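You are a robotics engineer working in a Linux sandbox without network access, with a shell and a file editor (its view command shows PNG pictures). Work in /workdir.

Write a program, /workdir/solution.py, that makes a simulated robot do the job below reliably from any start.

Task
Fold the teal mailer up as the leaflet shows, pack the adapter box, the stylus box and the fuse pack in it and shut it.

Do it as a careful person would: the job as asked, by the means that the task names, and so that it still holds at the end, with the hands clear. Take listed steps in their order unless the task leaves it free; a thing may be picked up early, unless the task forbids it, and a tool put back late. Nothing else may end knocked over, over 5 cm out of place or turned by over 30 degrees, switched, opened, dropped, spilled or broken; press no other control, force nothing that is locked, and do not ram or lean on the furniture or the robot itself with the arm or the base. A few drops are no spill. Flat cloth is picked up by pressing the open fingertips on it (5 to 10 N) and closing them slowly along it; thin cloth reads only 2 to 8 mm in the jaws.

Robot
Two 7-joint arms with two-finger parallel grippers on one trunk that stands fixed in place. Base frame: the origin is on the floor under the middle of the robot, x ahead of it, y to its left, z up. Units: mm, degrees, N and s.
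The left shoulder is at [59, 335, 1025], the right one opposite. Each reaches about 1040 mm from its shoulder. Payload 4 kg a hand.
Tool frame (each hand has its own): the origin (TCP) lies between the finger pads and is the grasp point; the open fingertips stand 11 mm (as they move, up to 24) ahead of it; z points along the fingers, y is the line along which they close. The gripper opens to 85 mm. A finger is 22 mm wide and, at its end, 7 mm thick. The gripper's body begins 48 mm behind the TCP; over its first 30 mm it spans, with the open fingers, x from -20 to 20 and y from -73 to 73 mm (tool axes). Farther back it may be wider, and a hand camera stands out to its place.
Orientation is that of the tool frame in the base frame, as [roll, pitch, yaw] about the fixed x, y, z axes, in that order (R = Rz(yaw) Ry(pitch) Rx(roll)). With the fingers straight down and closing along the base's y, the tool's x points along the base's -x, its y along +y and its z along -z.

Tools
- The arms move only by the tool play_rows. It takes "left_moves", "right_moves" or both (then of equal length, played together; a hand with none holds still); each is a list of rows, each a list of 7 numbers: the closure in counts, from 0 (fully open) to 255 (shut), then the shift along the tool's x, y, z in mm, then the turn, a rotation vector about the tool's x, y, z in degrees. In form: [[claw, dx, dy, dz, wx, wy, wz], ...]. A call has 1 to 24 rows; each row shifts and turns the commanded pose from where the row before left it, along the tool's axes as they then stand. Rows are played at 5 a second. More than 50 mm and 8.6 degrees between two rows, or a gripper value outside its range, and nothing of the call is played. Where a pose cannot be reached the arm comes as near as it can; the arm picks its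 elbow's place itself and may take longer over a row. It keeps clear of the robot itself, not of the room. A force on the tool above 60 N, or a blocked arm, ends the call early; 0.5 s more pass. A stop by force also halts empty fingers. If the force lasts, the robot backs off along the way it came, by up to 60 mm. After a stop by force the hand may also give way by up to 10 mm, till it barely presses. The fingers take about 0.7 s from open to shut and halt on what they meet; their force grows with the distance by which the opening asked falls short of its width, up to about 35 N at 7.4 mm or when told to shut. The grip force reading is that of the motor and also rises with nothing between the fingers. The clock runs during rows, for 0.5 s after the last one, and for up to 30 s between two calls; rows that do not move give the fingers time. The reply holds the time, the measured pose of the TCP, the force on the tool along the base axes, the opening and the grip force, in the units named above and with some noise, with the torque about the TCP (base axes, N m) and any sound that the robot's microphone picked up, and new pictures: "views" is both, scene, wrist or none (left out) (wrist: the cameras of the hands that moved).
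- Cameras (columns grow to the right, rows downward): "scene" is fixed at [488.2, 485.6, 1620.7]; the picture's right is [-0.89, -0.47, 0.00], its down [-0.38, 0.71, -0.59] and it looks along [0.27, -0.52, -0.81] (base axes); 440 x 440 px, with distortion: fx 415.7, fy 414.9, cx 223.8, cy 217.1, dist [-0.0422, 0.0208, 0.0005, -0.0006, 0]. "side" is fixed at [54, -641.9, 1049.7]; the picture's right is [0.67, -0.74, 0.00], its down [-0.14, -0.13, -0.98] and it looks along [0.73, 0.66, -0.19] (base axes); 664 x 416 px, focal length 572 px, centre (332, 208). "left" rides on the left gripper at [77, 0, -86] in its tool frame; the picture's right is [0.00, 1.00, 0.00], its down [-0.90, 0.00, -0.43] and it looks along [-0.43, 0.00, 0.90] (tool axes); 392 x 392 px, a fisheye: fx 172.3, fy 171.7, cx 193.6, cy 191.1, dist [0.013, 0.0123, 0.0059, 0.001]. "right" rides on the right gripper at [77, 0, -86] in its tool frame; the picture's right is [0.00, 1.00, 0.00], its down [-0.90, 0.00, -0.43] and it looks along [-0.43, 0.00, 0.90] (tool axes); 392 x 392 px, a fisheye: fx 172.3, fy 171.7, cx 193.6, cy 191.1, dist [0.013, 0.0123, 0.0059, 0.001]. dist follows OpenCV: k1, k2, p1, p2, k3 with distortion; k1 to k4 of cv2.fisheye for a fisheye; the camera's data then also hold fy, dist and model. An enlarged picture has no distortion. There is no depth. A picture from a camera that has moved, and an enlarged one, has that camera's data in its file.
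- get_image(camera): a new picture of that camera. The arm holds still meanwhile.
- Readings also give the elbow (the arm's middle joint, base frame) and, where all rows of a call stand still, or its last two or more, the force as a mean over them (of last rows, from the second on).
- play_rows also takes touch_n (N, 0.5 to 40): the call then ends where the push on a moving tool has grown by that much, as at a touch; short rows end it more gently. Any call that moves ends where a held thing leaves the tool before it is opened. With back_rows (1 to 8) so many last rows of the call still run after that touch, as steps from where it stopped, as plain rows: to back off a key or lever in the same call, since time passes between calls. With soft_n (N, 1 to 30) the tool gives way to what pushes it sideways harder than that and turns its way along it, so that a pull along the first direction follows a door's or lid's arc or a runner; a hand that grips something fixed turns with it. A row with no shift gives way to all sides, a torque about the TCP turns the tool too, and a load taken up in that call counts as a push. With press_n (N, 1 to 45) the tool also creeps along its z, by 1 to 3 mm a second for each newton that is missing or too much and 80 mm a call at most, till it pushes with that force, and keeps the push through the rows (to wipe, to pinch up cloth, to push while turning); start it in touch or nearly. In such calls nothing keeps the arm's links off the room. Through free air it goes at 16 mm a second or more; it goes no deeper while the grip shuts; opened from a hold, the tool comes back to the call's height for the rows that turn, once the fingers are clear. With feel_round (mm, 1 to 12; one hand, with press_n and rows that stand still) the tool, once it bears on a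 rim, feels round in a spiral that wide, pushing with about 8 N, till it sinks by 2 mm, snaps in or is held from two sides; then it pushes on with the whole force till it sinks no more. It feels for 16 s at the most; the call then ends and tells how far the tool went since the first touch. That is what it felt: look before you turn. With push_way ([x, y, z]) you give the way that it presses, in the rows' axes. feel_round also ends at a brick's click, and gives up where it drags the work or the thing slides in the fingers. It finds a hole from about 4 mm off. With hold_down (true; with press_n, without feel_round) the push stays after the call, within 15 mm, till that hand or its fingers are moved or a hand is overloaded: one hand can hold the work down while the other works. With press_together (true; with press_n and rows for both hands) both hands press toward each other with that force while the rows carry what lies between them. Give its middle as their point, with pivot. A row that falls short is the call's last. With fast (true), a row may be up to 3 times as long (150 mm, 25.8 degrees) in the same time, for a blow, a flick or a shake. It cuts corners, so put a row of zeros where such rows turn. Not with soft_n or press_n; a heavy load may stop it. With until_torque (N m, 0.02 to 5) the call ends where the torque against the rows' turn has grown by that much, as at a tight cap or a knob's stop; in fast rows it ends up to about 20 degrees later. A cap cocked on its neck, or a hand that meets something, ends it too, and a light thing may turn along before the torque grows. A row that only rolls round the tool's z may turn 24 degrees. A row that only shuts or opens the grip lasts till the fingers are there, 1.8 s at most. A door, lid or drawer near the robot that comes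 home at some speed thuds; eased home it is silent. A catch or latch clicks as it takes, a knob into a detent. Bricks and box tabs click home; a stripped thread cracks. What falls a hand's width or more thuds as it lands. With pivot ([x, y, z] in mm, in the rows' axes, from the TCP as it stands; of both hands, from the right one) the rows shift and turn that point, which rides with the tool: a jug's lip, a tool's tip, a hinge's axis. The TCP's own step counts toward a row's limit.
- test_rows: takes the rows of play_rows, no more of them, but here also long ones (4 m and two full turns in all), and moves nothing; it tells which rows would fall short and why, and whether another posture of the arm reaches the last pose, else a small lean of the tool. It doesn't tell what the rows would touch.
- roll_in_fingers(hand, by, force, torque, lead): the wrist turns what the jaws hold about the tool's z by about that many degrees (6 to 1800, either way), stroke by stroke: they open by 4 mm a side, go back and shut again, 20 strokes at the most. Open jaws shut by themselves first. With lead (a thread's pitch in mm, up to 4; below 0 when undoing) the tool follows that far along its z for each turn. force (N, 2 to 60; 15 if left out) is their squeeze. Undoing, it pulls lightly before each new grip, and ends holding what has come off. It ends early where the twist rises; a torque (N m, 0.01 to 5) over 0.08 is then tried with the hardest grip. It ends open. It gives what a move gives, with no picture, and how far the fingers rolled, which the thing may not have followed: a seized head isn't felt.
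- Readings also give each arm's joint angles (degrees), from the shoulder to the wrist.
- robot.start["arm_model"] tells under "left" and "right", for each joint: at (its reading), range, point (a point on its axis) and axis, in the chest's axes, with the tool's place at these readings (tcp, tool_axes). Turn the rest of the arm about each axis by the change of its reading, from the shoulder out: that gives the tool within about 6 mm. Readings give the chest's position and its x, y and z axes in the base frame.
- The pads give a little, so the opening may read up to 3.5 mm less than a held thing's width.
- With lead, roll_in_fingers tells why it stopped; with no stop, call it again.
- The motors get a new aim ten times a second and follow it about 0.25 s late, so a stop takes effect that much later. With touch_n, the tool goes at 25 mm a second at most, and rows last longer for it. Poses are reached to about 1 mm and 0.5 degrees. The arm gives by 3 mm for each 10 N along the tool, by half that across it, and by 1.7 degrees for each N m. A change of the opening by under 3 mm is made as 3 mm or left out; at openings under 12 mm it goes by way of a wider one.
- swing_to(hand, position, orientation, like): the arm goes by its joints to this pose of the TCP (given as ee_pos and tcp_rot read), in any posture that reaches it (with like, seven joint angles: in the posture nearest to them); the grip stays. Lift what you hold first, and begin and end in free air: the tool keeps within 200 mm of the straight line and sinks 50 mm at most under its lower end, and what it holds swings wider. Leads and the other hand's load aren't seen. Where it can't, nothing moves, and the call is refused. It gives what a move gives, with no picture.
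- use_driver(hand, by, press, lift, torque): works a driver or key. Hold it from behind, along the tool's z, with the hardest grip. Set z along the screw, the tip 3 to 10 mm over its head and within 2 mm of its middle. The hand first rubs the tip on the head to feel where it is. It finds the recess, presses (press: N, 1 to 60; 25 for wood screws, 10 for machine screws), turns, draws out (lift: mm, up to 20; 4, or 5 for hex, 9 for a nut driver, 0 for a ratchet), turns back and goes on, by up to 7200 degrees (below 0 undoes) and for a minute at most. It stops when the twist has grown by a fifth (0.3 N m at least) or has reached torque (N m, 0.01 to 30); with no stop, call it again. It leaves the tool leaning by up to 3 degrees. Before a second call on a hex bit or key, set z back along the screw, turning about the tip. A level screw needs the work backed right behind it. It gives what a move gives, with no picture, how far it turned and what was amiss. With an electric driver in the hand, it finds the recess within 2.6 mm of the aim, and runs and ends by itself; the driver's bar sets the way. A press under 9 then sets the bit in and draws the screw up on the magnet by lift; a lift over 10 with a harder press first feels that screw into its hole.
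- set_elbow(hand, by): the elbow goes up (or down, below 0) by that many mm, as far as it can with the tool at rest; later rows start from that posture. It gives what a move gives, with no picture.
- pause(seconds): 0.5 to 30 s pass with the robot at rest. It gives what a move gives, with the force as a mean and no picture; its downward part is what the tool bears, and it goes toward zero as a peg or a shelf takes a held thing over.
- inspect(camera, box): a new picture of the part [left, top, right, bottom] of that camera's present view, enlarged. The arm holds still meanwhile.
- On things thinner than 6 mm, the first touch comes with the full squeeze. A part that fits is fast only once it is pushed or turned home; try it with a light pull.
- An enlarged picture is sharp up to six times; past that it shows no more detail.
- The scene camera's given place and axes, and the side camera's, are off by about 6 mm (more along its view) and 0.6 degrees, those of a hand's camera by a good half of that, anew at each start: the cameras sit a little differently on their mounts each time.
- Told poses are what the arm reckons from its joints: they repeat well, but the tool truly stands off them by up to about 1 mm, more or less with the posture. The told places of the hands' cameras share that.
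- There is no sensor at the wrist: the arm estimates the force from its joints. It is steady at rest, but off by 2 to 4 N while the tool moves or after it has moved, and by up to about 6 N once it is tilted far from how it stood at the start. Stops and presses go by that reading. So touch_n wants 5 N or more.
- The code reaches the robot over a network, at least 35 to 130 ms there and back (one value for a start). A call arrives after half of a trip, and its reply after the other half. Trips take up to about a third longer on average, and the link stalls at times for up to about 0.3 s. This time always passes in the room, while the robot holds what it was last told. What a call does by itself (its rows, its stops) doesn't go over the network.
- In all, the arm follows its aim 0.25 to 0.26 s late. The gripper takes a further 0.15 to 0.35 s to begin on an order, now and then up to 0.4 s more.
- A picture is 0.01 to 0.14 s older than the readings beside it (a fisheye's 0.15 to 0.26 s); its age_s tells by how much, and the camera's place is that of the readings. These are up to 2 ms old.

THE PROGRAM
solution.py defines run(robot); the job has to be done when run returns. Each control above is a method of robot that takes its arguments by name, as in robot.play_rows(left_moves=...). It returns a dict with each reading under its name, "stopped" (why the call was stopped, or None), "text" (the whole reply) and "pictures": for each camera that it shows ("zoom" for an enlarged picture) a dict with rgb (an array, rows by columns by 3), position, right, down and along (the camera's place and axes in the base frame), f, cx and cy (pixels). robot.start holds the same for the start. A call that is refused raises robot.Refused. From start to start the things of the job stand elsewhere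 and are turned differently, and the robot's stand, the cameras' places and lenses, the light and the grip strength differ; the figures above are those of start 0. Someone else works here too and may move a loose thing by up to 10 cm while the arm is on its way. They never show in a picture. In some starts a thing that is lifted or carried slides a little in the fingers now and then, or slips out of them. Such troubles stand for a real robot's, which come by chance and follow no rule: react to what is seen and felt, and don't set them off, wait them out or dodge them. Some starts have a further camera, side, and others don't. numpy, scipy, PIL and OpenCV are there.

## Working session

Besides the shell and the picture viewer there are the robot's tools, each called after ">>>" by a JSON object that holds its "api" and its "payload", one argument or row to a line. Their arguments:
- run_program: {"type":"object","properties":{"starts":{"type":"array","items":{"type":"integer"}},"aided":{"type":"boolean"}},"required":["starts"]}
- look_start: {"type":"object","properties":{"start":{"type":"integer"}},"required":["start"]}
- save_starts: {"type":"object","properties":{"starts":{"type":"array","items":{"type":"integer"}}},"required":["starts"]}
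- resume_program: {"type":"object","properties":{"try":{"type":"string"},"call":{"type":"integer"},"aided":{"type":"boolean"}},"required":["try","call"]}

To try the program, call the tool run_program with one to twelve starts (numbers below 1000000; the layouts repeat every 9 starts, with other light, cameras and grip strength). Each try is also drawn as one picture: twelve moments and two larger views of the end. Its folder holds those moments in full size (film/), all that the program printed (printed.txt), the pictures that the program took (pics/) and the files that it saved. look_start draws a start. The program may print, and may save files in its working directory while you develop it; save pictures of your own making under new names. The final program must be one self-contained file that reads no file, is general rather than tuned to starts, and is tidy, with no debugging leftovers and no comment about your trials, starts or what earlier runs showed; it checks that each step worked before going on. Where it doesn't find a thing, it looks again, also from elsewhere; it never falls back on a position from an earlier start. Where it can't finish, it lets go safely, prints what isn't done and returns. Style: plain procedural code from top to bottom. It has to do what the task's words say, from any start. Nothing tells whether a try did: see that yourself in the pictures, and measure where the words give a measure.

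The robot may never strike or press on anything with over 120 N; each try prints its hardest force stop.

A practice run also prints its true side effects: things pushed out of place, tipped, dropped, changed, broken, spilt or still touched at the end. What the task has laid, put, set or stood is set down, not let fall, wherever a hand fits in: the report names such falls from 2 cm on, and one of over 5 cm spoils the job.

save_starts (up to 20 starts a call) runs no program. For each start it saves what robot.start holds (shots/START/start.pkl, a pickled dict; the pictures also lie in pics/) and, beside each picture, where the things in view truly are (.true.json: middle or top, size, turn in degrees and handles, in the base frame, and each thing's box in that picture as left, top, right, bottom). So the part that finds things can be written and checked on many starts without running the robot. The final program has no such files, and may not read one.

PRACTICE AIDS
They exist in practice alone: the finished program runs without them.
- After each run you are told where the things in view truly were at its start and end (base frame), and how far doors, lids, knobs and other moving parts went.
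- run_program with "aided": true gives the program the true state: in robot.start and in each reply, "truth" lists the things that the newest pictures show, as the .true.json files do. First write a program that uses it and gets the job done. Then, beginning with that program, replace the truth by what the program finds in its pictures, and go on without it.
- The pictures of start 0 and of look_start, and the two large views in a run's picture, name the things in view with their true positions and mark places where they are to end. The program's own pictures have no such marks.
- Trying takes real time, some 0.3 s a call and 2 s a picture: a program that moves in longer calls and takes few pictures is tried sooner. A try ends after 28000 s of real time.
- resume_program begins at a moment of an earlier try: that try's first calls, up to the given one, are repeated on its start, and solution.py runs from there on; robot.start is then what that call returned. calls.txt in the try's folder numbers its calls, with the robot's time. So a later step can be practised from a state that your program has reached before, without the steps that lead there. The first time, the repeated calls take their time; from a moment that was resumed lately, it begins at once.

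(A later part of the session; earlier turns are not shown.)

```bash
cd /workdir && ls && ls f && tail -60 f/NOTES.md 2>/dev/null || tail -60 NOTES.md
```

```text
NOTES.md
c1.py
e1.py
e10.py
e11.py
e12.py
e13.py
e14.py
e15.py
e16.py
e17.py
e2.py
e3.py
e4.py
e5.py
e6.py
e7.py
e8.py
e9.py
ears.py
ent.py
f
fake.py
geo.py
grid.py
lib.py
log.txt
mk.py
mont.py
p1.py
pics
poses.py
rect.py
runs
shots
solution.py
st1.py
st2.py
st3.py
st4.py
st5.py
st6.py
st7.py
start0
t1.py
t2.py
t3.py
t4.py
t5.py
t6.py
t7.py
t8.py
tools_sheet.py
v
w1.py
a_core.py
b_see.py
build.py
c_steps.py
dev.py
dry.py
ds.py
env.py
lg.py
x_drop.py
x_survey.py
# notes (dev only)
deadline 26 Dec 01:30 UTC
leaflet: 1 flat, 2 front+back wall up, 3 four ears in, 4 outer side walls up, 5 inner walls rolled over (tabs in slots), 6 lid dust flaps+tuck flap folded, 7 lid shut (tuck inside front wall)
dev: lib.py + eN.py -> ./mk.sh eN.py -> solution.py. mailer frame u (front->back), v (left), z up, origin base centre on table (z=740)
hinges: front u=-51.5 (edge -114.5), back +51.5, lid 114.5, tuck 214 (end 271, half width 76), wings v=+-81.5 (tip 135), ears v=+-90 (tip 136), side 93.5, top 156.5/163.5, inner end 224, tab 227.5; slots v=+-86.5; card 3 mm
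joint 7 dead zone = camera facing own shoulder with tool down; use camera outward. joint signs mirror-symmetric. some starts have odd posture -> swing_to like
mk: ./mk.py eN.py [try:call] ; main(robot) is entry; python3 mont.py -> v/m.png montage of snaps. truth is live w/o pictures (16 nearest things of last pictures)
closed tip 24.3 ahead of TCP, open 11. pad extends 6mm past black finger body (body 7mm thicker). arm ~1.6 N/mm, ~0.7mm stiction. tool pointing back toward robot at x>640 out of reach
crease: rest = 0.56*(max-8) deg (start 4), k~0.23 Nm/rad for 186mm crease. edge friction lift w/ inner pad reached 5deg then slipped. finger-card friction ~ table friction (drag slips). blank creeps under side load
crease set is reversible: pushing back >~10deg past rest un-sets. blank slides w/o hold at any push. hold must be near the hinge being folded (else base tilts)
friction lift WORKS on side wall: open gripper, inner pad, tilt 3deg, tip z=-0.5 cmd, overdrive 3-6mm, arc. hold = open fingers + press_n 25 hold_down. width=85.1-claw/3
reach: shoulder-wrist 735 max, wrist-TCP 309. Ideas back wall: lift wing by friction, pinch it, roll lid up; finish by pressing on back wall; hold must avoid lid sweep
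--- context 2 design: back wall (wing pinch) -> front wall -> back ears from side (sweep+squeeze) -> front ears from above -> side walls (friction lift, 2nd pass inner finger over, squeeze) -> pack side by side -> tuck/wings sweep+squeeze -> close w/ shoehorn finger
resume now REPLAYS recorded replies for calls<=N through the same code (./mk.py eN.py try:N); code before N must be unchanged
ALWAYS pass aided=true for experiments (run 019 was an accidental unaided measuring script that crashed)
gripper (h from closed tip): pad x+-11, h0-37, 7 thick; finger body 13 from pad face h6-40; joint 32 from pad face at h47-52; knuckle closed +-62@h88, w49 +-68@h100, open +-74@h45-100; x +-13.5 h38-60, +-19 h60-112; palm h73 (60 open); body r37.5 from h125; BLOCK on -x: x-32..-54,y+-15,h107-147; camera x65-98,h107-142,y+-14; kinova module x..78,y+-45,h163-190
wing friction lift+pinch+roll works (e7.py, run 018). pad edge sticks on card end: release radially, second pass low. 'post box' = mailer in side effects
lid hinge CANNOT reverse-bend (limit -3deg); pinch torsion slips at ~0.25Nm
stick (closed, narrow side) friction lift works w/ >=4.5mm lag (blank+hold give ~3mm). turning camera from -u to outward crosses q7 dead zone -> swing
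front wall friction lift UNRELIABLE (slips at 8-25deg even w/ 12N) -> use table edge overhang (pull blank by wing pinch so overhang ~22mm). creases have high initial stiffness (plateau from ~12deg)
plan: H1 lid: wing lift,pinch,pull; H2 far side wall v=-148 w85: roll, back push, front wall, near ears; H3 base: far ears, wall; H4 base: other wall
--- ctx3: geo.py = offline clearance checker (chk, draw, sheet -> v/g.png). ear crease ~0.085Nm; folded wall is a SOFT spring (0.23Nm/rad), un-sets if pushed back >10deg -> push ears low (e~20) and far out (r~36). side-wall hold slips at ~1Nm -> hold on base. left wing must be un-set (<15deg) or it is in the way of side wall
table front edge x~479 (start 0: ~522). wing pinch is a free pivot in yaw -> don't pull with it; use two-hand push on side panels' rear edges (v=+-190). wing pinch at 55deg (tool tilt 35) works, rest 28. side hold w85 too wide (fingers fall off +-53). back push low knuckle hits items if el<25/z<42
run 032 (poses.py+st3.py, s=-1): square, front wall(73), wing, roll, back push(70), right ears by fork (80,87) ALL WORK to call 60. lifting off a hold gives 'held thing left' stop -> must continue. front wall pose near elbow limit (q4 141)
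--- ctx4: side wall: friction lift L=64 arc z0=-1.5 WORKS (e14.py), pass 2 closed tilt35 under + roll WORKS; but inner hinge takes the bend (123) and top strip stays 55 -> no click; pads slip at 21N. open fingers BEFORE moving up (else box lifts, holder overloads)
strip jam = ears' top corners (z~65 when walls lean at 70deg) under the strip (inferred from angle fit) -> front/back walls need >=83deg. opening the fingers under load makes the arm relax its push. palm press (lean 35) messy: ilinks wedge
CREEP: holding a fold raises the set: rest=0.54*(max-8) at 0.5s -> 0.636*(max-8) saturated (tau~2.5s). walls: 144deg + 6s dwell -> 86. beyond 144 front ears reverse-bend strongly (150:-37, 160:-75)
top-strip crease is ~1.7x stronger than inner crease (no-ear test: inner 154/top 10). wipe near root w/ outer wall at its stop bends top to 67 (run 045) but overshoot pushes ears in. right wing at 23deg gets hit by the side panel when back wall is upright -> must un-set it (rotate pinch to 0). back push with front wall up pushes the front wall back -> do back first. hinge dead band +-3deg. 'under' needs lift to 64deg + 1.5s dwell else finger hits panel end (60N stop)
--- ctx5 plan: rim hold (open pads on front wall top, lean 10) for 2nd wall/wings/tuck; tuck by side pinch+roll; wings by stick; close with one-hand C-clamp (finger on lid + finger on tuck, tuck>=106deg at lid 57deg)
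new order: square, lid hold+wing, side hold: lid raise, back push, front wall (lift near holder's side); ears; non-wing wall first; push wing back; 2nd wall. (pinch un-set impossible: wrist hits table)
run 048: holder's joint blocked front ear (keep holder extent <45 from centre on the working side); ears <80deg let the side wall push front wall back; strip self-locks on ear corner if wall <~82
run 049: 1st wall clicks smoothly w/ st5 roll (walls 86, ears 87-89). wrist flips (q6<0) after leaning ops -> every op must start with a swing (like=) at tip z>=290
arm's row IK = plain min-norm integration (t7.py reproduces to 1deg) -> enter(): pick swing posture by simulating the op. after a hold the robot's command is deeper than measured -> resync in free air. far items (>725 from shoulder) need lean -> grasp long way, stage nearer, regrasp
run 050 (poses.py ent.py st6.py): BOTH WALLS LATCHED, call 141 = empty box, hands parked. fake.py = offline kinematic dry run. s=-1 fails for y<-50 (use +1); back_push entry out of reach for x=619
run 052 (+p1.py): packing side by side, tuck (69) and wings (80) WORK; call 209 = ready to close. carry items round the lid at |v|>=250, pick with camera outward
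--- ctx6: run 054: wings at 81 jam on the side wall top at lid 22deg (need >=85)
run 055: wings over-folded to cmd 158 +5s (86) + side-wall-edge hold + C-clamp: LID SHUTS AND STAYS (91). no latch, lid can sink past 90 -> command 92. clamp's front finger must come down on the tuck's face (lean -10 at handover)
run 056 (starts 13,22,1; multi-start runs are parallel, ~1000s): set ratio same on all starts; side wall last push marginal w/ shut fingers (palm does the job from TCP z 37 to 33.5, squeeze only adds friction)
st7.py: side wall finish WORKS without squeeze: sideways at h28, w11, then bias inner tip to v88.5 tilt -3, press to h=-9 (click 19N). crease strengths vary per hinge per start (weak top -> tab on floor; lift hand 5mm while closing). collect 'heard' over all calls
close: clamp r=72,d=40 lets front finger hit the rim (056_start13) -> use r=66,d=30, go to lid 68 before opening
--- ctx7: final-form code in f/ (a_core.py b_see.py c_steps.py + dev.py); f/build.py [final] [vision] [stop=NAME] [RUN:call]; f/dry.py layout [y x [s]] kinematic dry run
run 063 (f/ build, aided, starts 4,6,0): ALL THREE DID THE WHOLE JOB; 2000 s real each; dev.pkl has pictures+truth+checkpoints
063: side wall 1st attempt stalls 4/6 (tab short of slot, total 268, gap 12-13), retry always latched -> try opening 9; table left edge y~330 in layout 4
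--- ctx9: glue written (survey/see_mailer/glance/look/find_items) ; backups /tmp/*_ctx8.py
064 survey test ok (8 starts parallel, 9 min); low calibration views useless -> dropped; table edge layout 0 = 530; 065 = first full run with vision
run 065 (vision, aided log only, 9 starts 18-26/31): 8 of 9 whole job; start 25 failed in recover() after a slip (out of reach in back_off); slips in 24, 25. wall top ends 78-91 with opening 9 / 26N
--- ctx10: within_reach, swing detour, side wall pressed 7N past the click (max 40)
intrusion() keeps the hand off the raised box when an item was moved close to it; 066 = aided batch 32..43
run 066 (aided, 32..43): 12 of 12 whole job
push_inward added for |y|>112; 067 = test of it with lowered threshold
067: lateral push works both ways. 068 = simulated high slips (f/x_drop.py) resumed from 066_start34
```

```bash
cd /workdir && cat f/build.py && wc -l f/*.py
```

```text
#!/usr/bin/env python3
# build.py [final] [vision] [stop=NAME] [RUNDIR:call] [extra.py]
import sys,pickle,zlib,base64,glob
F='/workdir/f/'
src=''.join(open(F+n).read() for n in ('a_core.py','b_see.py','c_steps.py'))
if 'final' not in sys.argv:
    dev=open(F+'dev.py').read()
    for a in sys.argv[1:]:
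        if a=='vision': dev=dev.replace('STUB = True','STUB = False')
        elif a.startswith('stop='): dev=dev.replace('STOP_AFTER = None','STOP_AFTER = '+repr(a[5:]))
        elif a.endswith('.py'): dev+=open(a).read()
        elif ':' in a:
            t,c=a.split(':'); d=pickle.load(open(glob.glob(f'/workdir/runs/{t}*')[0]+'/dev.pkl','rb'))
            dev=dev.replace('RESUME = None','RESUME = '+repr(base64.b64encode(zlib.compress(pickle.dumps((d['start'],int(c),d['checks'][int(c)]))))))
    src+=dev
open('/workdir/solution.py','w').write(src); print(len(src),'bytes',src.count('\n'),'lines')
  348 f/a_core.py
  590 f/b_see.py
   16 f/build.py
  783 f/c_steps.py
  109 f/dev.py
   59 f/dry.py
   11 f/ds.py
   49 f/env.py
   15 f/lg.py
   13 f/x_drop.py
   17 f/x_survey.py
 2010 total
```

```bash
cd /workdir && python3 f/build.py final && cat f/a_core.py
```

```text
76709 bytes 1721 lines
"""Fold the teal mailer, pack the adapter box, the stylus box and the fuse pack in it and shut it.

Lengths are in mm and angles in degrees.  A side is +1 (left) or -1 (right).  The mailer's frame has its origin on the
table under the middle of the bottom, with u from the front wall to the back wall, v to the left and z up.
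A pose is (TCP position, tool axes, opening) in the base frame.

One hand holds the mailer down while the other folds.  Card springs back, so every fold is taken well past square and
kept there for a moment.  After each step a model of the hinged card is fitted to the hand cameras' pictures, and a
step that has not worked is done again.
"""
import re
from types import SimpleNamespace

import cv2
import numpy as np
from scipy.optimize import least_squares
from scipy.spatial.transform import Rotation

U, V, UP = np.eye(3)
SIDES = (1, -1)
HAND = {1: 'left', -1: 'right'}
FREE = 285                  # height of the TCP over the table at which a hand is clear of the raised lid
ARM_LENGTH = 735            # shoulder to wrist, stretched
HAND_LENGTH = 309           # wrist to TCP
TRIES = 6
ITEMS = {'adapter box': (72, 46), 'stylus box': (60, 44), 'fuse pack': (56, 40)}     # length and width
ITEM_HEIGHT = 16

S = SimpleNamespace()       # what the program knows: filled in by begin() and survey()


class Blocked(Exception):
    """A move was stopped, or cannot be made."""


class Unfinished(Exception):
    """A step did not work, however often it was tried."""


# ---------------------------------------------------------------- geometry

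def unit(vector):
    return np.asarray(vector, float) / np.linalg.norm(vector)


def cos_sin(angle):
    return np.cos(np.radians(angle)), np.sin(np.radians(angle))


def turn(axis, angle):
    """Rotation matrix about a unit axis."""
    c, sn = cos_sin(angle)
    cross = np.array([[0, -axis[2], axis[1]], [axis[2], 0, -axis[0]], [-axis[1], axis[0], 0]])
    return np.eye(3) + sn * cross + (1 - c) * cross @ cross


def wrap(angle, period=360):
    return (angle + period / 2) % period - period / 2


def ramp(value, low, high):
    """0 up to low, 1 from high on."""
    return np.clip((value - low) / (high - low), 0, 1)


def to_base(points):
    return S.origin + np.asarray(points, float) @ turn(UP, S.yaw).T


def to_mailer(points):
    return (np.asarray(points, float) - S.origin) @ turn(UP, S.yaw)


def tip_ahead(gap):
    """How far the fingertips stand ahead of the TCP at this opening."""
    return 11 + (np.sqrt(57.15 ** 2 - (gap / 2 - 4.9) ** 2) - 43) * 0.957


def aim(azimuth, lean):
    """Tool z and x for fingers that lean from straight down toward an azimuth, with the camera on the upper side."""
    level = np.array([*cos_sin(azimuth), 0])
    c, sn = cos_sin(lean)
    return level * sn - UP * c, level * c + UP * sn


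def tool_pose(tip, z, x, gap, finger=None, corner=None, opening=None):
    """Pose from the place of the fingertips, all given in the mailer's frame.

    `tip` lies midway between the tips, or on the pad of the finger toward `finger`, and on the pads' corner toward
    `corner` if that is given.  `opening` is what the gripper is asked for where that differs from the gap it will have.
    """
    z = unit(z)
    x = unit(x - z * (x @ z))
    y = np.cross(z, x)
    point = np.asarray(tip, float) - z * tip_ahead(gap)
    if finger is not None:
        point = point - y * np.sign(y @ finger) * gap / 2
    if corner is not None:
        point = point - x * np.sign(x @ corner) * 11
    return to_base(point), turn(UP, S.yaw) @ np.column_stack([x, y, z]), gap if opening is None else opening


def shifted(pose, up=0, back=0, left=0, opening=None):
    """The pose raised, drawn back along the fingers and moved along v."""
    position, axes, asked = pose
    position = position + up * UP - back * axes[:, 2] + left * turn(UP, S.yaw) @ V
    return position, axes, asked if opening is None else opening


def turn_between(first, second):
    """Rotation vector from one pose to another, in the first one's axes."""
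    return Rotation.from_matrix(first[1].T @ second[1]).as_rotvec()


def steps_between(first, second, mm, deg):
    angle = np.degrees(np.linalg.norm(turn_between(first, second)))
    return max(1, int(np.ceil(max(np.linalg.norm(second[0] - first[0]) / mm, angle / deg) - 1e-6)))


def between(first, second, share):
    axes = first[1] @ Rotation.from_rotvec(turn_between(first, second) * share).as_matrix()
    return first[0] + (second[0] - first[0]) * share, axes, second[2]


# ---------------------------------------------------------------- the arms

def begin(robot):
    vars(S).clear()
    S.robot, S.reading, S.heard = robot, dict(robot.start), []
    S.aim = {s: measured(s, S.reading[HAND[s] + '_grip_width']) for s in SIDES}
    S.watching, S.hold, S.carried, S.item, S.locked, S.felt = set(), None, None, {}, set(), False


def call(control, **arguments):
    reply = getattr(S.robot, control)(**arguments)
    S.reading.update(reply)
    if 'heard' in reply:
        S.heard.append(reply['heard'])
    return reply


def measured(s, opening=None):
    axes = Rotation.from_euler('xyz', S.reading[HAND[s] + '_tcp_rot'], degrees=True).as_matrix()
    return np.array(S.reading[HAND[s] + '_ee_pos'], float), axes, S.aim[s][2] if opening is None else opening


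def force(s):
    return np.array(S.reading[HAND[s] + '_ft_force'], float)


def gap_of(s):
    return S.reading[HAND[s] + '_grip_width']


def kinematics(s, joints):
    """TCP position, tool axes, and a point on each joint's axis with its direction."""
    model = S.robot.start['arm_model'][HAND[s]]
    rotation, shift = np.eye(3), np.array(S.robot.start['chest position'], float)
    points, axes = [], []
    for point, axis, zero, angle in zip(np.array(model['point']), np.array(model['axis']), model['at'], joints):
        points.append(rotation @ point + shift)
        axes.append(rotation @ axis)
        step = turn(unit(axis), angle - zero)
        shift = shift + rotation @ (point - step @ point)
        rotation = rotation @ step
    return rotation @ model['tcp'] + shift, rotation @ np.array(model['tool_axes']).T, np.array(points), np.array(axes)


def follow(s, joints, pose, rounds, elbow=None):
    """Least joint motion toward a pose, with the third joint at `elbow` if given.  Also gives the error left."""
    joints = np.array(joints, float)
    for _ in range(rounds):
        position, tool, points, axes = kinematics(s, joints)
        error = np.r_[(pose[0] - position) / 300, Rotation.from_matrix(pose[1] @ tool.T).as_rotvec()]
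        jacobian = np.vstack([np.cross(axes, position - points).T / 300, axes.T])
        if elbow is not None:
            jacobian = np.vstack([jacobian, 0.3 * np.eye(7)[2]])
            error = np.r_[error, 0.3 * np.radians(elbow - joints[2])]
        step = jacobian.T @ np.linalg.solve(jacobian @ jacobian.T + 1e-4 * np.eye(len(error)), error)
        joints += np.degrees(step * min(1, 0.5 / (np.abs(step).max() + 1e-9)))
    return joints, np.linalg.norm(error[:6])


def shoulder_to_wrist(s, pose):
    shoulder = np.add(S.robot.start['chest position'], S.robot.start['arm_model'][HAND[s]]['point'][1])
    return pose[0] - HAND_LENGTH * pose[1][:, 2] - shoulder


def postures(s, way):
    """Postures at the first pose of a way as (room left to the joints along it, joint angles), the best first."""
    if max(np.linalg.norm(shoulder_to_wrist(s, pose)) for pose in way) > ARM_LENGTH - 8:
        return []
    low, high = np.array(S.robot.start['arm_model'][HAND[s]]['range']).T
    wrist = shoulder_to_wrist(s, way[0])
    heading = -s * np.degrees(np.arctan2(wrist[1], wrist[0]))
    path = []
    for first, second in zip(way, way[1:]):
        count = steps_between(first, second, 60, 12)
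        path += [between(first, second, (k + 1) / count) for k in range(count)]
    found = []
    for elbow in (-35, -65, -10, 20):
        solved, error = follow(s, [heading - 15, 45, elbow, 85, 0, 50, 0], way[0], 25, elbow)
        for start in (wrap(solved), wrap(solved + [0, 0, 0, 0, 180, -2 * solved[5], 180])) if error < 0.01 else ():
            joints, room = start, min((start - low).min(), (high - start).min())
            for pose in path:
                if room > -10:
                    joints = follow(s, joints, pose, 2)[0]
                    room = min(room, (joints - low).min(), (high - joints).min())
            found.append((min(room, 25) - 0.05 * abs(elbow + 35) - 2 * (start[5] < 0), room, start))
    return [(room, joints) for _, room, joints in sorted(found, key=lambda entry: -entry[0])]


def split(goals, mm, deg):
    """Cut a list of {side: pose} into steps of at most mm and deg, from where the hands are aimed now."""
    legs, at = [], S.aim
    for goal in goals:
        count = max(steps_between(at[s], goal[s], mm, deg) for s in goal)
        legs += [{s: between(at[s], goal[s], (k + 1) / count) for s in goal} for k in range(count)]
        at = goal
    return legs


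def row(first, second):
    claw = np.clip(255 - 3 * second[2], 0, 255)
    return np.r_[claw, (second[0] - first[0]) @ first[1], np.degrees(turn_between(first, second))].tolist()


def play(goals, mm=45, deg=8, **options):
    """Move through a list of {side: pose}.  With touch_n, tells whether the move ended at a touch."""
    legs = split(goals, mm, deg)
    sides = list(legs[0])
    S.watching -= set(sides)
    while legs:
        batch = [S.aim] + legs[:24]
        moves = {HAND[s] + '_moves': [row(a[s], b[s]) for a, b in zip(batch, batch[1:])] for s in sides}
        reply = call('play_rows', **moves, **options)
        trouble = reply['stopped'] or next((key for key in reply if 'out of reach' in key), None)
        if not trouble:
            S.aim.update(batch[-1])
            legs = legs[24:]
            continue
        number = re.search(r'row (\d+)', trouble)
        done = int(number[1]) - 1 if number else len(batch) - 2
        S.aim.update({s: measured(s, legs[done][s][2]) for s in sides})
        if 'held thing left' in trouble and not S.carried:      # also told when fingers come off the card
            legs = split(legs[done:], 48, 8.4)
        elif 'touch_n' in options and reply['stopped'] and 'held thing left' not in trouble:
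            return True
        else:
            raise Blocked(trouble)
    return False


def move(s, way, **options):
    return play([{s: pose} for pose in way], **options)


def dwell(seconds):
    call('pause', seconds=seconds)


def swing_directly(s, way):
    """Swing to the first pose of a way, in the posture that suits the rest of it best.  Tells whether the arm could."""
    position, axes, _ = way[0]
    orientation = Rotation.from_matrix(axes).as_euler('xyz', degrees=True)
    for room, joints in postures(s, way):
        if room < -3:
            continue
        try:
            reply = call('swing_to', hand=HAND[s], position=position.tolist(), orientation=orientation.tolist(),
                         like=joints.tolist())
        except S.robot.Refused:
            continue
        if reply['stopped']:
            S.aim[s] = measured(s)
            raise Blocked(reply['stopped'])
        S.aim[s] = position, axes, S.aim[s][2]
        return True
    return False


def swing(s, way):
    """Swing to the first pose of a way, by a detour if need be."""
    S.watching.discard(s)
    if not (swing_directly(s, way) or swing_directly(s, [view_pose(s, -120, 330, 0, 0)]) and swing_directly(s, way)):
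        raise Blocked(f'the {HAND[s]} arm finds no way to {way[0][0].round()}')


def within_reach(s, pose, spare):
    """The pose drawn toward the robot until the arm has `spare` mm of reach left."""
    position = pose[0].copy()
    while np.linalg.norm(shoulder_to_wrist(s, (position, pose[1]))) > ARM_LENGTH - spare and position[0] > 400:
        position[0] -= 10
    return position, pose[1], pose[2]


def overhead(s, pose):
    """A pose in free air over the given one."""
    return within_reach(s, shifted(pose, up=max(0, S.origin[2] + FREE - pose[0][2])), 45)


def round_trip(s, way):
    return [overhead(s, way[0]), *way, overhead(s, way[-1])]


def rise(s):
    if S.aim[s][0][2] < S.origin[2] + FREE - 5:
        top = overhead(s, S.aim[s])
        move(s, [within_reach(s, shifted(S.aim[s], up=min(60, top[0][2] - S.aim[s][0][2])), 10), top])


def enter(s, way):
    """Bring a hand over the start of a way, ready to follow it."""
    rise(s)
    swing(s, round_trip(s, way))


def view_pose(s, ahead, aside, azimuth, lean):
    """A pose in free air to look from, placed from the mailer along the base's axes."""
    z, x = aim(azimuth * s - S.yaw, lean)
    return overhead(s, tool_pose(to_mailer(S.origin + [ahead, aside * s, FREE - 5]), z, x, 85))


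def watch_pose(s):
    return view_pose(s, -10, 185, -90, 30)


def watch(s):
    """Bring a hand to the place beside and over the mailer from which its camera looks on."""
    if s not in S.watching:
        rise(s)
        swing(s, [watch_pose(s)])
        if S.aim[s][2] < 85:
            move(s, [watch_pose(s)])
        S.watching.add(s)


def free_hands():
    return [s for s in SIDES if not (S.hold and S.hold[0] == s)]


def back_off(s):
    """Get a stopped hand free: loosen its grip and draw it back along its fingers."""
    pose = measured(s, min(85, gap_of(s) + 14) if gap_of(s) > 1.5 else 0)
    if pose[0][2] < S.origin[2] + FREE - 20:
        move(s, [shifted(pose, back=3)] * 4 + [within_reach(s, shifted(pose, back=80), 10)])
```

```bash
cd /workdir && sed -n 1,330p f/b_see.py
```

```text
# ---------------------------------------------------------------- the blank: hinged panels of 3 mm card

def rectangle(u0, u1, v0, v1):
    return [(u0, v0), (u1, v0), (u1, v1), (u0, v1)]


def blank_panels():
    """name: (parent, point on the hinge, axis that it folds about, convex outline), for the flat blank."""
    tuck = [(214, 77), (250, 77), (258, 75.4), (264.8, 70.8), (269.4, 64), (271, 56)]
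    panels = {
        'bottom': (None, None, None, rectangle(-51.5, 51.5, -93.5, 93.5)),
        'front wall': ('bottom', (-51.5, 0), V, rectangle(-114.5, -51.5, -90, 90)),
        'back wall': ('bottom', (51.5, 0), -V, rectangle(51.5, 114.5, -90, 90)),
        'lid': ('back wall', (114.5, 0), -V, rectangle(114.5, 214, -82, 82)),
        'tuck flap': ('lid', (214, 0), -V, tuck + [(u, -v) for u, v in tuck[::-1]])}
    ear = [(55.5, 90), (55.5, 133), (59, 137.3), (96, 137.3), (111.4, 111), (112.3, 90)]
    wing = [(118, 82), (120, 94), (128, 108.5), (141, 122), (159, 135.8), (188.4, 135.8), (207.4, 82)]
    for s in SIDES:
        side = HAND[s] + ' '
        for name, parent, hinge, outline in (
                ('lid wing', 'lid', 82, wing),
                ('back ear', 'back wall', 90, ear),
                ('front ear', 'front wall', 90, [(-u, v) for u, v in ear]),
                ('outer wall', 'bottom', 93.5, rectangle(-52.7, 52.7, 93.5, 156.5)),
                ('wall top', side + 'outer wall', 156.5, rectangle(-48.7, 48.7, 156.5, 163.5)),
                ('inner wall', side + 'wall top', 163.5, [(-48.7, 163.5), (48.7, 163.5), (45.7, 224), (-45.7, 224)])):
            panels[side + name] = parent, (0, s * hinge), s * U, [(u, s * v) for u, v in outline]
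    return panels


PANELS = blank_panels()
HINGES = list(PANELS)[1:]


def blank_shapes():
    """Each panel as a solid (its planes' normals and limits, and which of them are teal, as cut edges are brown), and
    points along the borders of all faces with their panels and directions."""
    flat = [np.array(panel[3], np.float32) for panel in PANELS.values()]
    solids, samples = [], []
    for k, outline in enumerate(flat):
        planes = [[0, 0, 1, 3, True], [0, 0, -1, 0, True]]
        for first, second in zip(outline, np.roll(outline, -1, axis=0)):
            along = unit(second - first)
            out = np.array([along[1], -along[0]])
            out *= np.sign(out @ (first - outline.mean(0)))
            beyond = tuple(first + 0.4 * (second - first) + 0.5 * out)
            planes.append([*out, 0, out @ first, any(cv2.pointPolygonTest(other, beyond, False) > 0 for other in flat)])
            count = max(1, round(np.linalg.norm(second - first) / 7))
            samples += [[k, *first + (second - first) * (n + 0.5) / count, face, *along, 0]
                        for n in range(count) for face in (0, 3)]
        planes = np.array(planes, float)
        solids.append((planes[:, :3], planes[:, 3], planes[:, 4] > 0))
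    samples = np.array(samples)
    return solids, samples[:, 0].astype(int), samples[:, 1:4], samples[:, 4:]


SOLIDS, EDGE_PANEL, EDGE_POINT, EDGE_WAY = blank_shapes()


def placements(origin, yaw, angles):
    """Rotations and shifts that take each panel from the flat blank to where it is."""
    placed = {'bottom': (turn(UP, yaw), np.asarray(origin, float))}
    for name in HINGES:
        parent, hinge, axis, _ = PANELS[name]
        (rotation, shift), step, pivot = placed[parent], turn(axis, angles[name]), np.array([*hinge, 1.5])
        placed[name] = rotation @ step, shift + rotation @ (pivot - step @ pivot)
    return np.array([rotation for rotation, _ in placed.values()]), np.array([shift for _, shift in placed.values()])


def placed_now():
    return placements(S.origin, S.yaw, S.angle)


def edge_points(placed, chosen):
    panels = EDGE_PANEL[chosen]
    return np.einsum('nij,nj->ni', placed[0][panels], EDGE_POINT[chosen]) + placed[1][panels]


def edges_of(hinges):
    """Which edge points move with these hinges."""
    moving = set(hinges)
    for name in HINGES:
        if PANELS[name][0] in moving:
            moving.add(name)
    return np.array([name in moving for name in PANELS])[EDGE_PANEL]


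def place_point(name, point):
    """Where a point of the flat blank now lies in the mailer's frame."""
    rotations, shifts = placements([0, 0, 0], 0, S.angle)
    k = list(PANELS).index(name)
    return rotations[k] @ point + shifts[k]


def outlines(placed):
    return [np.c_[panel[3], np.full(len(panel[3]), 1.5)] @ rotation.T + shift
            for panel, rotation, shift in zip(PANELS.values(), *placed)]


def corners():
    return np.vstack(outlines(placed_now()))


def cast(placed, eye, rays):
    """For each ray, the panel that it meets first (-1 for none) and whether it meets teal there."""
    depth, panel, teal = np.full(len(rays), np.inf), np.full(len(rays), -1), np.zeros(len(rays), bool)
    for k, (normals, limits, coloured) in enumerate(SOLIDS):
        normals = normals @ placed[0][k].T
        slope = normals @ rays.T
        reach = (limits - normals @ (eye - placed[1][k]))[:, None] / (slope + 1e-12)
        entry = np.where(slope < 0, reach, 0)
        near = entry.max(0)
        hit = near < np.minimum(depth, np.where(slope < 0, np.inf, reach).min(0))
        depth[hit], panel[hit], teal[hit] = near[hit], k, coloured[entry[:, hit].argmax(0)]
    return panel, teal


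# ---------------------------------------------------------------- cameras

MOUNT_DOUBT = [2.5, 2.5, 3.5, 0.2, 0.2, 0.2, 1]     # a camera's shift and tilt on its mount; pixels that teal bleeds by
STRAY_DOUBT = [0.7, 0.7, 0.7, 0.08, 0.08, 0.08, 0]  # the same for the arm's error in one posture


def camera_axes(picture):
    return np.column_stack([picture[key] for key in ('right', 'down', 'along')])


def viewpoint(picture):
    """Place and axes of a hand's camera, corrected by what is known of how it sits on its mount."""
    mount, tool = S.mount[picture['side']] + picture.get('stray', 0), picture['tool']
    tilt = Rotation.from_rotvec(tool @ mount[3:6], degrees=True).as_matrix()
    return picture['position'] + tool @ mount[:3], tilt @ camera_axes(picture)


def project(picture, points):
    eye, axes = viewpoint(picture)
    x, y, z = np.moveaxis((points - eye) @ axes, -1, 0)
    if picture.get('model') == 'fisheye':
        radius = np.hypot(x, y) + 1e-9
        angle = np.arctan2(radius, z)
        scale = angle * np.polyval([*picture['dist'][::-1], 1], angle ** 2) / radius
    else:
        scale = 1 / np.maximum(z, 1e-3)
    return np.stack([picture['cx'] + picture['f'] * x * scale,
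                     picture['cy'] + picture.get('fy', picture['f']) * y * scale], -1) - 0.5


def sample(image, pixels):
    """The image's values at an array of pixels; zero outside it."""
    return cv2.remap(image, pixels.astype(np.float32), None, cv2.INTER_LINEAR)


def arm_spheres(s):
    """Centre and radius of spheres that cover a hand and its forearm; the first eight cover the fingers."""
    position, axes, _ = measured(s)
    half = gap_of(s) / 2
    parts = [(0, y * side, z, radius) for side in SIDES
             for y, z, radius in ((half + 5, 6, 18), (half + 8, -12, 21), (half + 22, -32, 25), (52, -58, 30))]
    parts += [(0, 0, -65, 42), (80, 0, -100, 30), (-40, 0, -102, 30), (45, 0, -152, 56)]
    parts += [(0, 0, z, 54) for z in range(-105, -HAND_LENGTH, -40)]
    forearm = np.linspace(position - HAND_LENGTH * axes[:, 2], S.reading[HAND[s] + '_elbow'], 8)
    return [(position + axes @ part[:3], part[3]) for part in parts] + [(point, 58) for point in forearm]


def fill(picture, shapes):
    """The pixels covered by convex shapes, each given by its corners."""
    mask = np.zeros(picture['rgb'].shape[:2], np.uint8)
    pixels = np.round(16 * np.clip(project(picture, np.vstack(shapes)), -2000, 2000)).astype(np.int32)
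    for shape in np.split(pixels, np.cumsum([len(shape) for shape in shapes])[:-1]):
        cv2.fillConvexPoly(mask, cv2.convexHull(shape), 1, shift=4)
    return mask > 0


def prepare(picture, s):
    """Add to a picture how teal each pixel is, and which pixels are clear of the hands."""
    picture = dict(picture, side=s, tool=measured(s)[1])
    ball = np.array([turn(UP, azimuth) @ turn(V, rise) @ U for azimuth in range(0, 360, 30) for rise in range(-75, 76, 30)])
    balls = [centre + radius * ball for centre, radius in arm_spheres(s)[:8] + arm_spheres(-s)]
    hands = fill(picture, [points for points in balls if ((points - picture['position']) @ picture['along']).min() > 5])
    smooth = cv2.GaussianBlur(picture['rgb'].astype(np.float32), (0, 0), 0.7)
    red, green, blue = np.moveaxis(smooth, -1, 0)
    return dict(picture, clear=np.pad(~hands[4:-4, 4:-4], 4).astype(np.float32), smooth=smooth,
                teal=(green + blue) / 2 - red, hue=ramp((np.minimum(green, blue) - red) / (green + 12), 0, 0.45))


def lens_of(s):
    """The hand camera's data for where the hand is now."""
    start = S.robot.start
    lens = dict(start['pictures'][HAND[s]], side=s, tool=measured(s)[1])
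    change = lens['tool'] @ Rotation.from_euler('xyz', start[HAND[s] + '_tcp_rot'], degrees=True).as_matrix().T
    lens['position'] = measured(s)[0] + change @ (lens['position'] - np.array(start[HAND[s] + '_ee_pos']))
    lens.update({key: change @ lens[key] for key in ('right', 'down', 'along')})
    return lens


def take_picture(s, points=None, margin=6):
    """A picture from a hand's camera: the whole view, or the enlarged part round these points."""
    if points is None:
        return prepare(call('get_image', camera=HAND[s])['pictures'][HAND[s]], s)
    lens = lens_of(s)
    size = len(lens['rgb'])
    pixels = project(lens, points)
    middle, half = (pixels.min(0) + pixels.max(0)) / 2, min(np.ptp(pixels, axis=0).max() / 2 + margin, size / 3)
    middle = np.clip(middle, half, size - half)
    box = np.r_[middle - half, middle + half].round().astype(int).tolist()
    return prepare(call('inspect', camera=HAND[s], box=box)['pictures']['zoom'], s)


def in_view(picture, points):
    """Which points lie inside the picture and clear of the hands."""
    return sample(picture['clear'], project(picture, points)[None])[0] > 0.9


# ---------------------------------------------------------------- fitting the mailer to pictures

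def expected_edges(picture, placed, chosen):
    """Those of the chosen edge points where teal should end in the picture: their numbers, places and directions, and a
    step of one pixel from each toward the side that is not teal."""
    eye, _ = viewpoint(picture)
    numbers = np.arange(len(EDGE_PANEL))[chosen]
    numbers = numbers[in_view(picture, edge_points(placed, numbers))]
    points, panels = edge_points(placed, numbers), EDGE_PANEL[numbers]
    ways = np.einsum('nij,nj->ni', placed[0][panels], EDGE_WAY[numbers])
    across = np.cross(ways, points - eye)
    distance, length = np.linalg.norm(points - eye, axis=1), np.linalg.norm(across, axis=1) + 1e-9
    step = across * (distance / length / picture['f'])[:, None]
    panel, teal = (found.reshape(4, -1) for found in
                   cast(placed, eye, np.vstack([points + pixels * step - eye for pixels in (-2, -0.1, 0.1, 1.6)])))
    forward, backward = teal[0] & teal[1] & ~teal[2] & ~teal[3], ~teal[0] & ~teal[1] & teal[2] & teal[3]
    keep = (forward | backward) & (panel[1:3] == panels).any(0) & (length > 0.3 * distance)
    return numbers[keep], points[keep], ways[keep], (step * np.where(forward, 1, -1)[:, None])[keep]


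def find_edges(picture, points, steps, reach):
    """Look along each step, about `reach` mm either way, for where teal ends: how many steps off, and how plainly."""
    if not len(points):
        return np.zeros(0), np.zeros(0)
    size = np.linalg.norm(steps, axis=1)[:, None]
    width = np.maximum(reach / size, 1.5)
    count = int(min(2 * np.median(width), 30)) + 3
    offsets = np.arange(-count, count + 1)
    pixels = project(picture, points[:, None] + offsets[:, None] * steps[:, None])
    teal, hue = sample(picture['teal'], pixels), sample(picture['hue'], pixels)
    slope = teal[:, :-2] - teal[:, 2:]
    before, peak, after = slope[:, :-2], slope[:, 1:-1], slope[:, 2:]
    plain = np.clip(1.5 * (hue[:, :-4] - np.minimum(hue[:, 3:-1], hue[:, 4:])), 0, 1) * (peak >= np.maximum(before, after))
    exact = offsets[2:-2] + np.clip((after - before) / (2 * (2 * peak - before - after) + 1e-6), -0.5, 0.5)
    plain = plain * np.exp(-0.5 * (exact / width) ** 2)
    best = np.arange(len(points)), plain.argmax(1)
    return exact[best], plain[best]


def agreement(pictures, placed, chosen, reach):
    """How plainly each of the expected edge points is seen."""
    found = []
    for picture in pictures:
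        _, points, _, steps = expected_edges(picture, placed, chosen)
        found.append(find_edges(picture, points, steps, reach)[1])
    return np.concatenate(found)


def known(pictures):
    return np.r_[S.origin, S.yaw, [S.angle[name] for name in HINGES], S.mount[1], S.mount[-1],
                 np.ravel([picture.get('stray', np.zeros(7)) for picture in pictures])]


def set_known(pictures, values):
    S.origin, S.yaw, S.angle = values[:3].copy(), values[3], dict(zip(HINGES, values[4:]))
    S.mount[1], S.mount[-1], *strays = values[4 + len(HINGES):].reshape(-1, 7).copy()
    for picture, stray in zip(pictures, strays):
        picture['stray'] = stray


def fit(pictures, reaches, shift, hinges=(), calibrate=False, chosen=slice(None)):
    """Adjust the mailer's place (off by about `shift` mm) and the angles in `hinges` ({name: how far off}) until the
    expected edges fall on those seen.  Calibrating also adjusts the table's height and the cameras."""
    doubt = np.r_[shift, shift, 10 * calibrate, shift / 3, [dict(hinges).get(name, 0) for name in HINGES],
                  calibrate * np.r_[MOUNT_DOUBT * 2, STRAY_DOUBT * len(pictures)]]
    guess, values, free = known(pictures), known(pictures), np.flatnonzero(doubt)

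    def misfit(numbers, seen):
        values[free] = numbers
        set_known(pictures, values)
        placed, errors = placed_now(), []
        for picture, edges, pixels, normals, weights in seen:
            off = ((project(picture, edge_points(placed, edges)) - pixels) * normals).sum(1) + S.mount[picture['side']][6]
            errors.append(weights * np.sign(off) * np.sqrt(np.log1p((off / tolerance) ** 2)) * tolerance)
        return np.concatenate([*errors, (values - guess)[free] / doubt[free]])

    for reach in reaches:
        seen, tolerance = [], 0.35 * reach
        for picture in pictures:
            edges, points, ways, steps = expected_edges(picture, placed_now(), chosen)
            offsets, plain = find_edges(picture, points, steps, reach)
            points = points + offsets[:, None] * steps
            pixels = project(picture, points)
            normals = (project(picture, points + ways) - pixels) @ [[0, 1], [-1, 0]]
            normals *= np.sign(((project(picture, points + steps) - pixels) * normals).sum(1))[:, None]
            seen.append((picture, edges, pixels, normals / np.linalg.norm(normals, axis=1)[:, None], 0.6 * np.sqrt(plain)))
        misfit(least_squares(misfit, values[free], args=(seen,), max_nfev=5, x_scale='jac').x, seen)


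def search_place(pictures, reach, swing):
    """Try places up to `reach` mm and `swing` degrees away for the one with teal inside the outline and none outside."""
    for spacing in (12, 4):
        probes = []
        for picture in pictures:
            _, points, _, steps = (part[::2] for part in expected_edges(picture, placed_now(), slice(None)))
            steps = 0.7 * spacing * steps / np.linalg.norm(steps, axis=1)[:, None]
            probes.append((picture, np.vstack([points - steps, points + steps]) - S.origin))
        line = np.arange(-reach, reach + 1, spacing)
        places = S.origin + np.array([(x, y, 0) for x in line for y in line])
        turns = np.arange(-swing, swing + 0.1, spacing / 3)
        scores = np.zeros((len(turns), len(places)))
        for score, angle in zip(scores, turns):
            for picture, points in probes:
                inside, outside = np.hsplit(sample(picture['hue'], project(picture, places[:, None] + points @ turn(UP, angle).T)), 2)
                score += (inside * (1.3 - outside)).sum(1)
        best = np.unravel_index(scores.argmax(), scores.shape)
        S.origin, S.yaw, reach, swing = places[best[1]], S.yaw + turns[best[0]], 16, 4


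def likeness(pictures, angles, chosen=slice(None)):
    """How well the mailer at these angles explains the pictures: by the teal that it covers and by its edges."""
    placed = placements(S.origin, S.yaw, angles)
    covered = sum(((picture['hue'] - 0.5) * picture['clear'])[fill(picture, outlines(placed))].sum() for picture in pictures)
    return covered / 12 + (agreement(pictures, placed, chosen, 3) - 0.4).sum()


def sweep_hinges(pictures, ranges):
```

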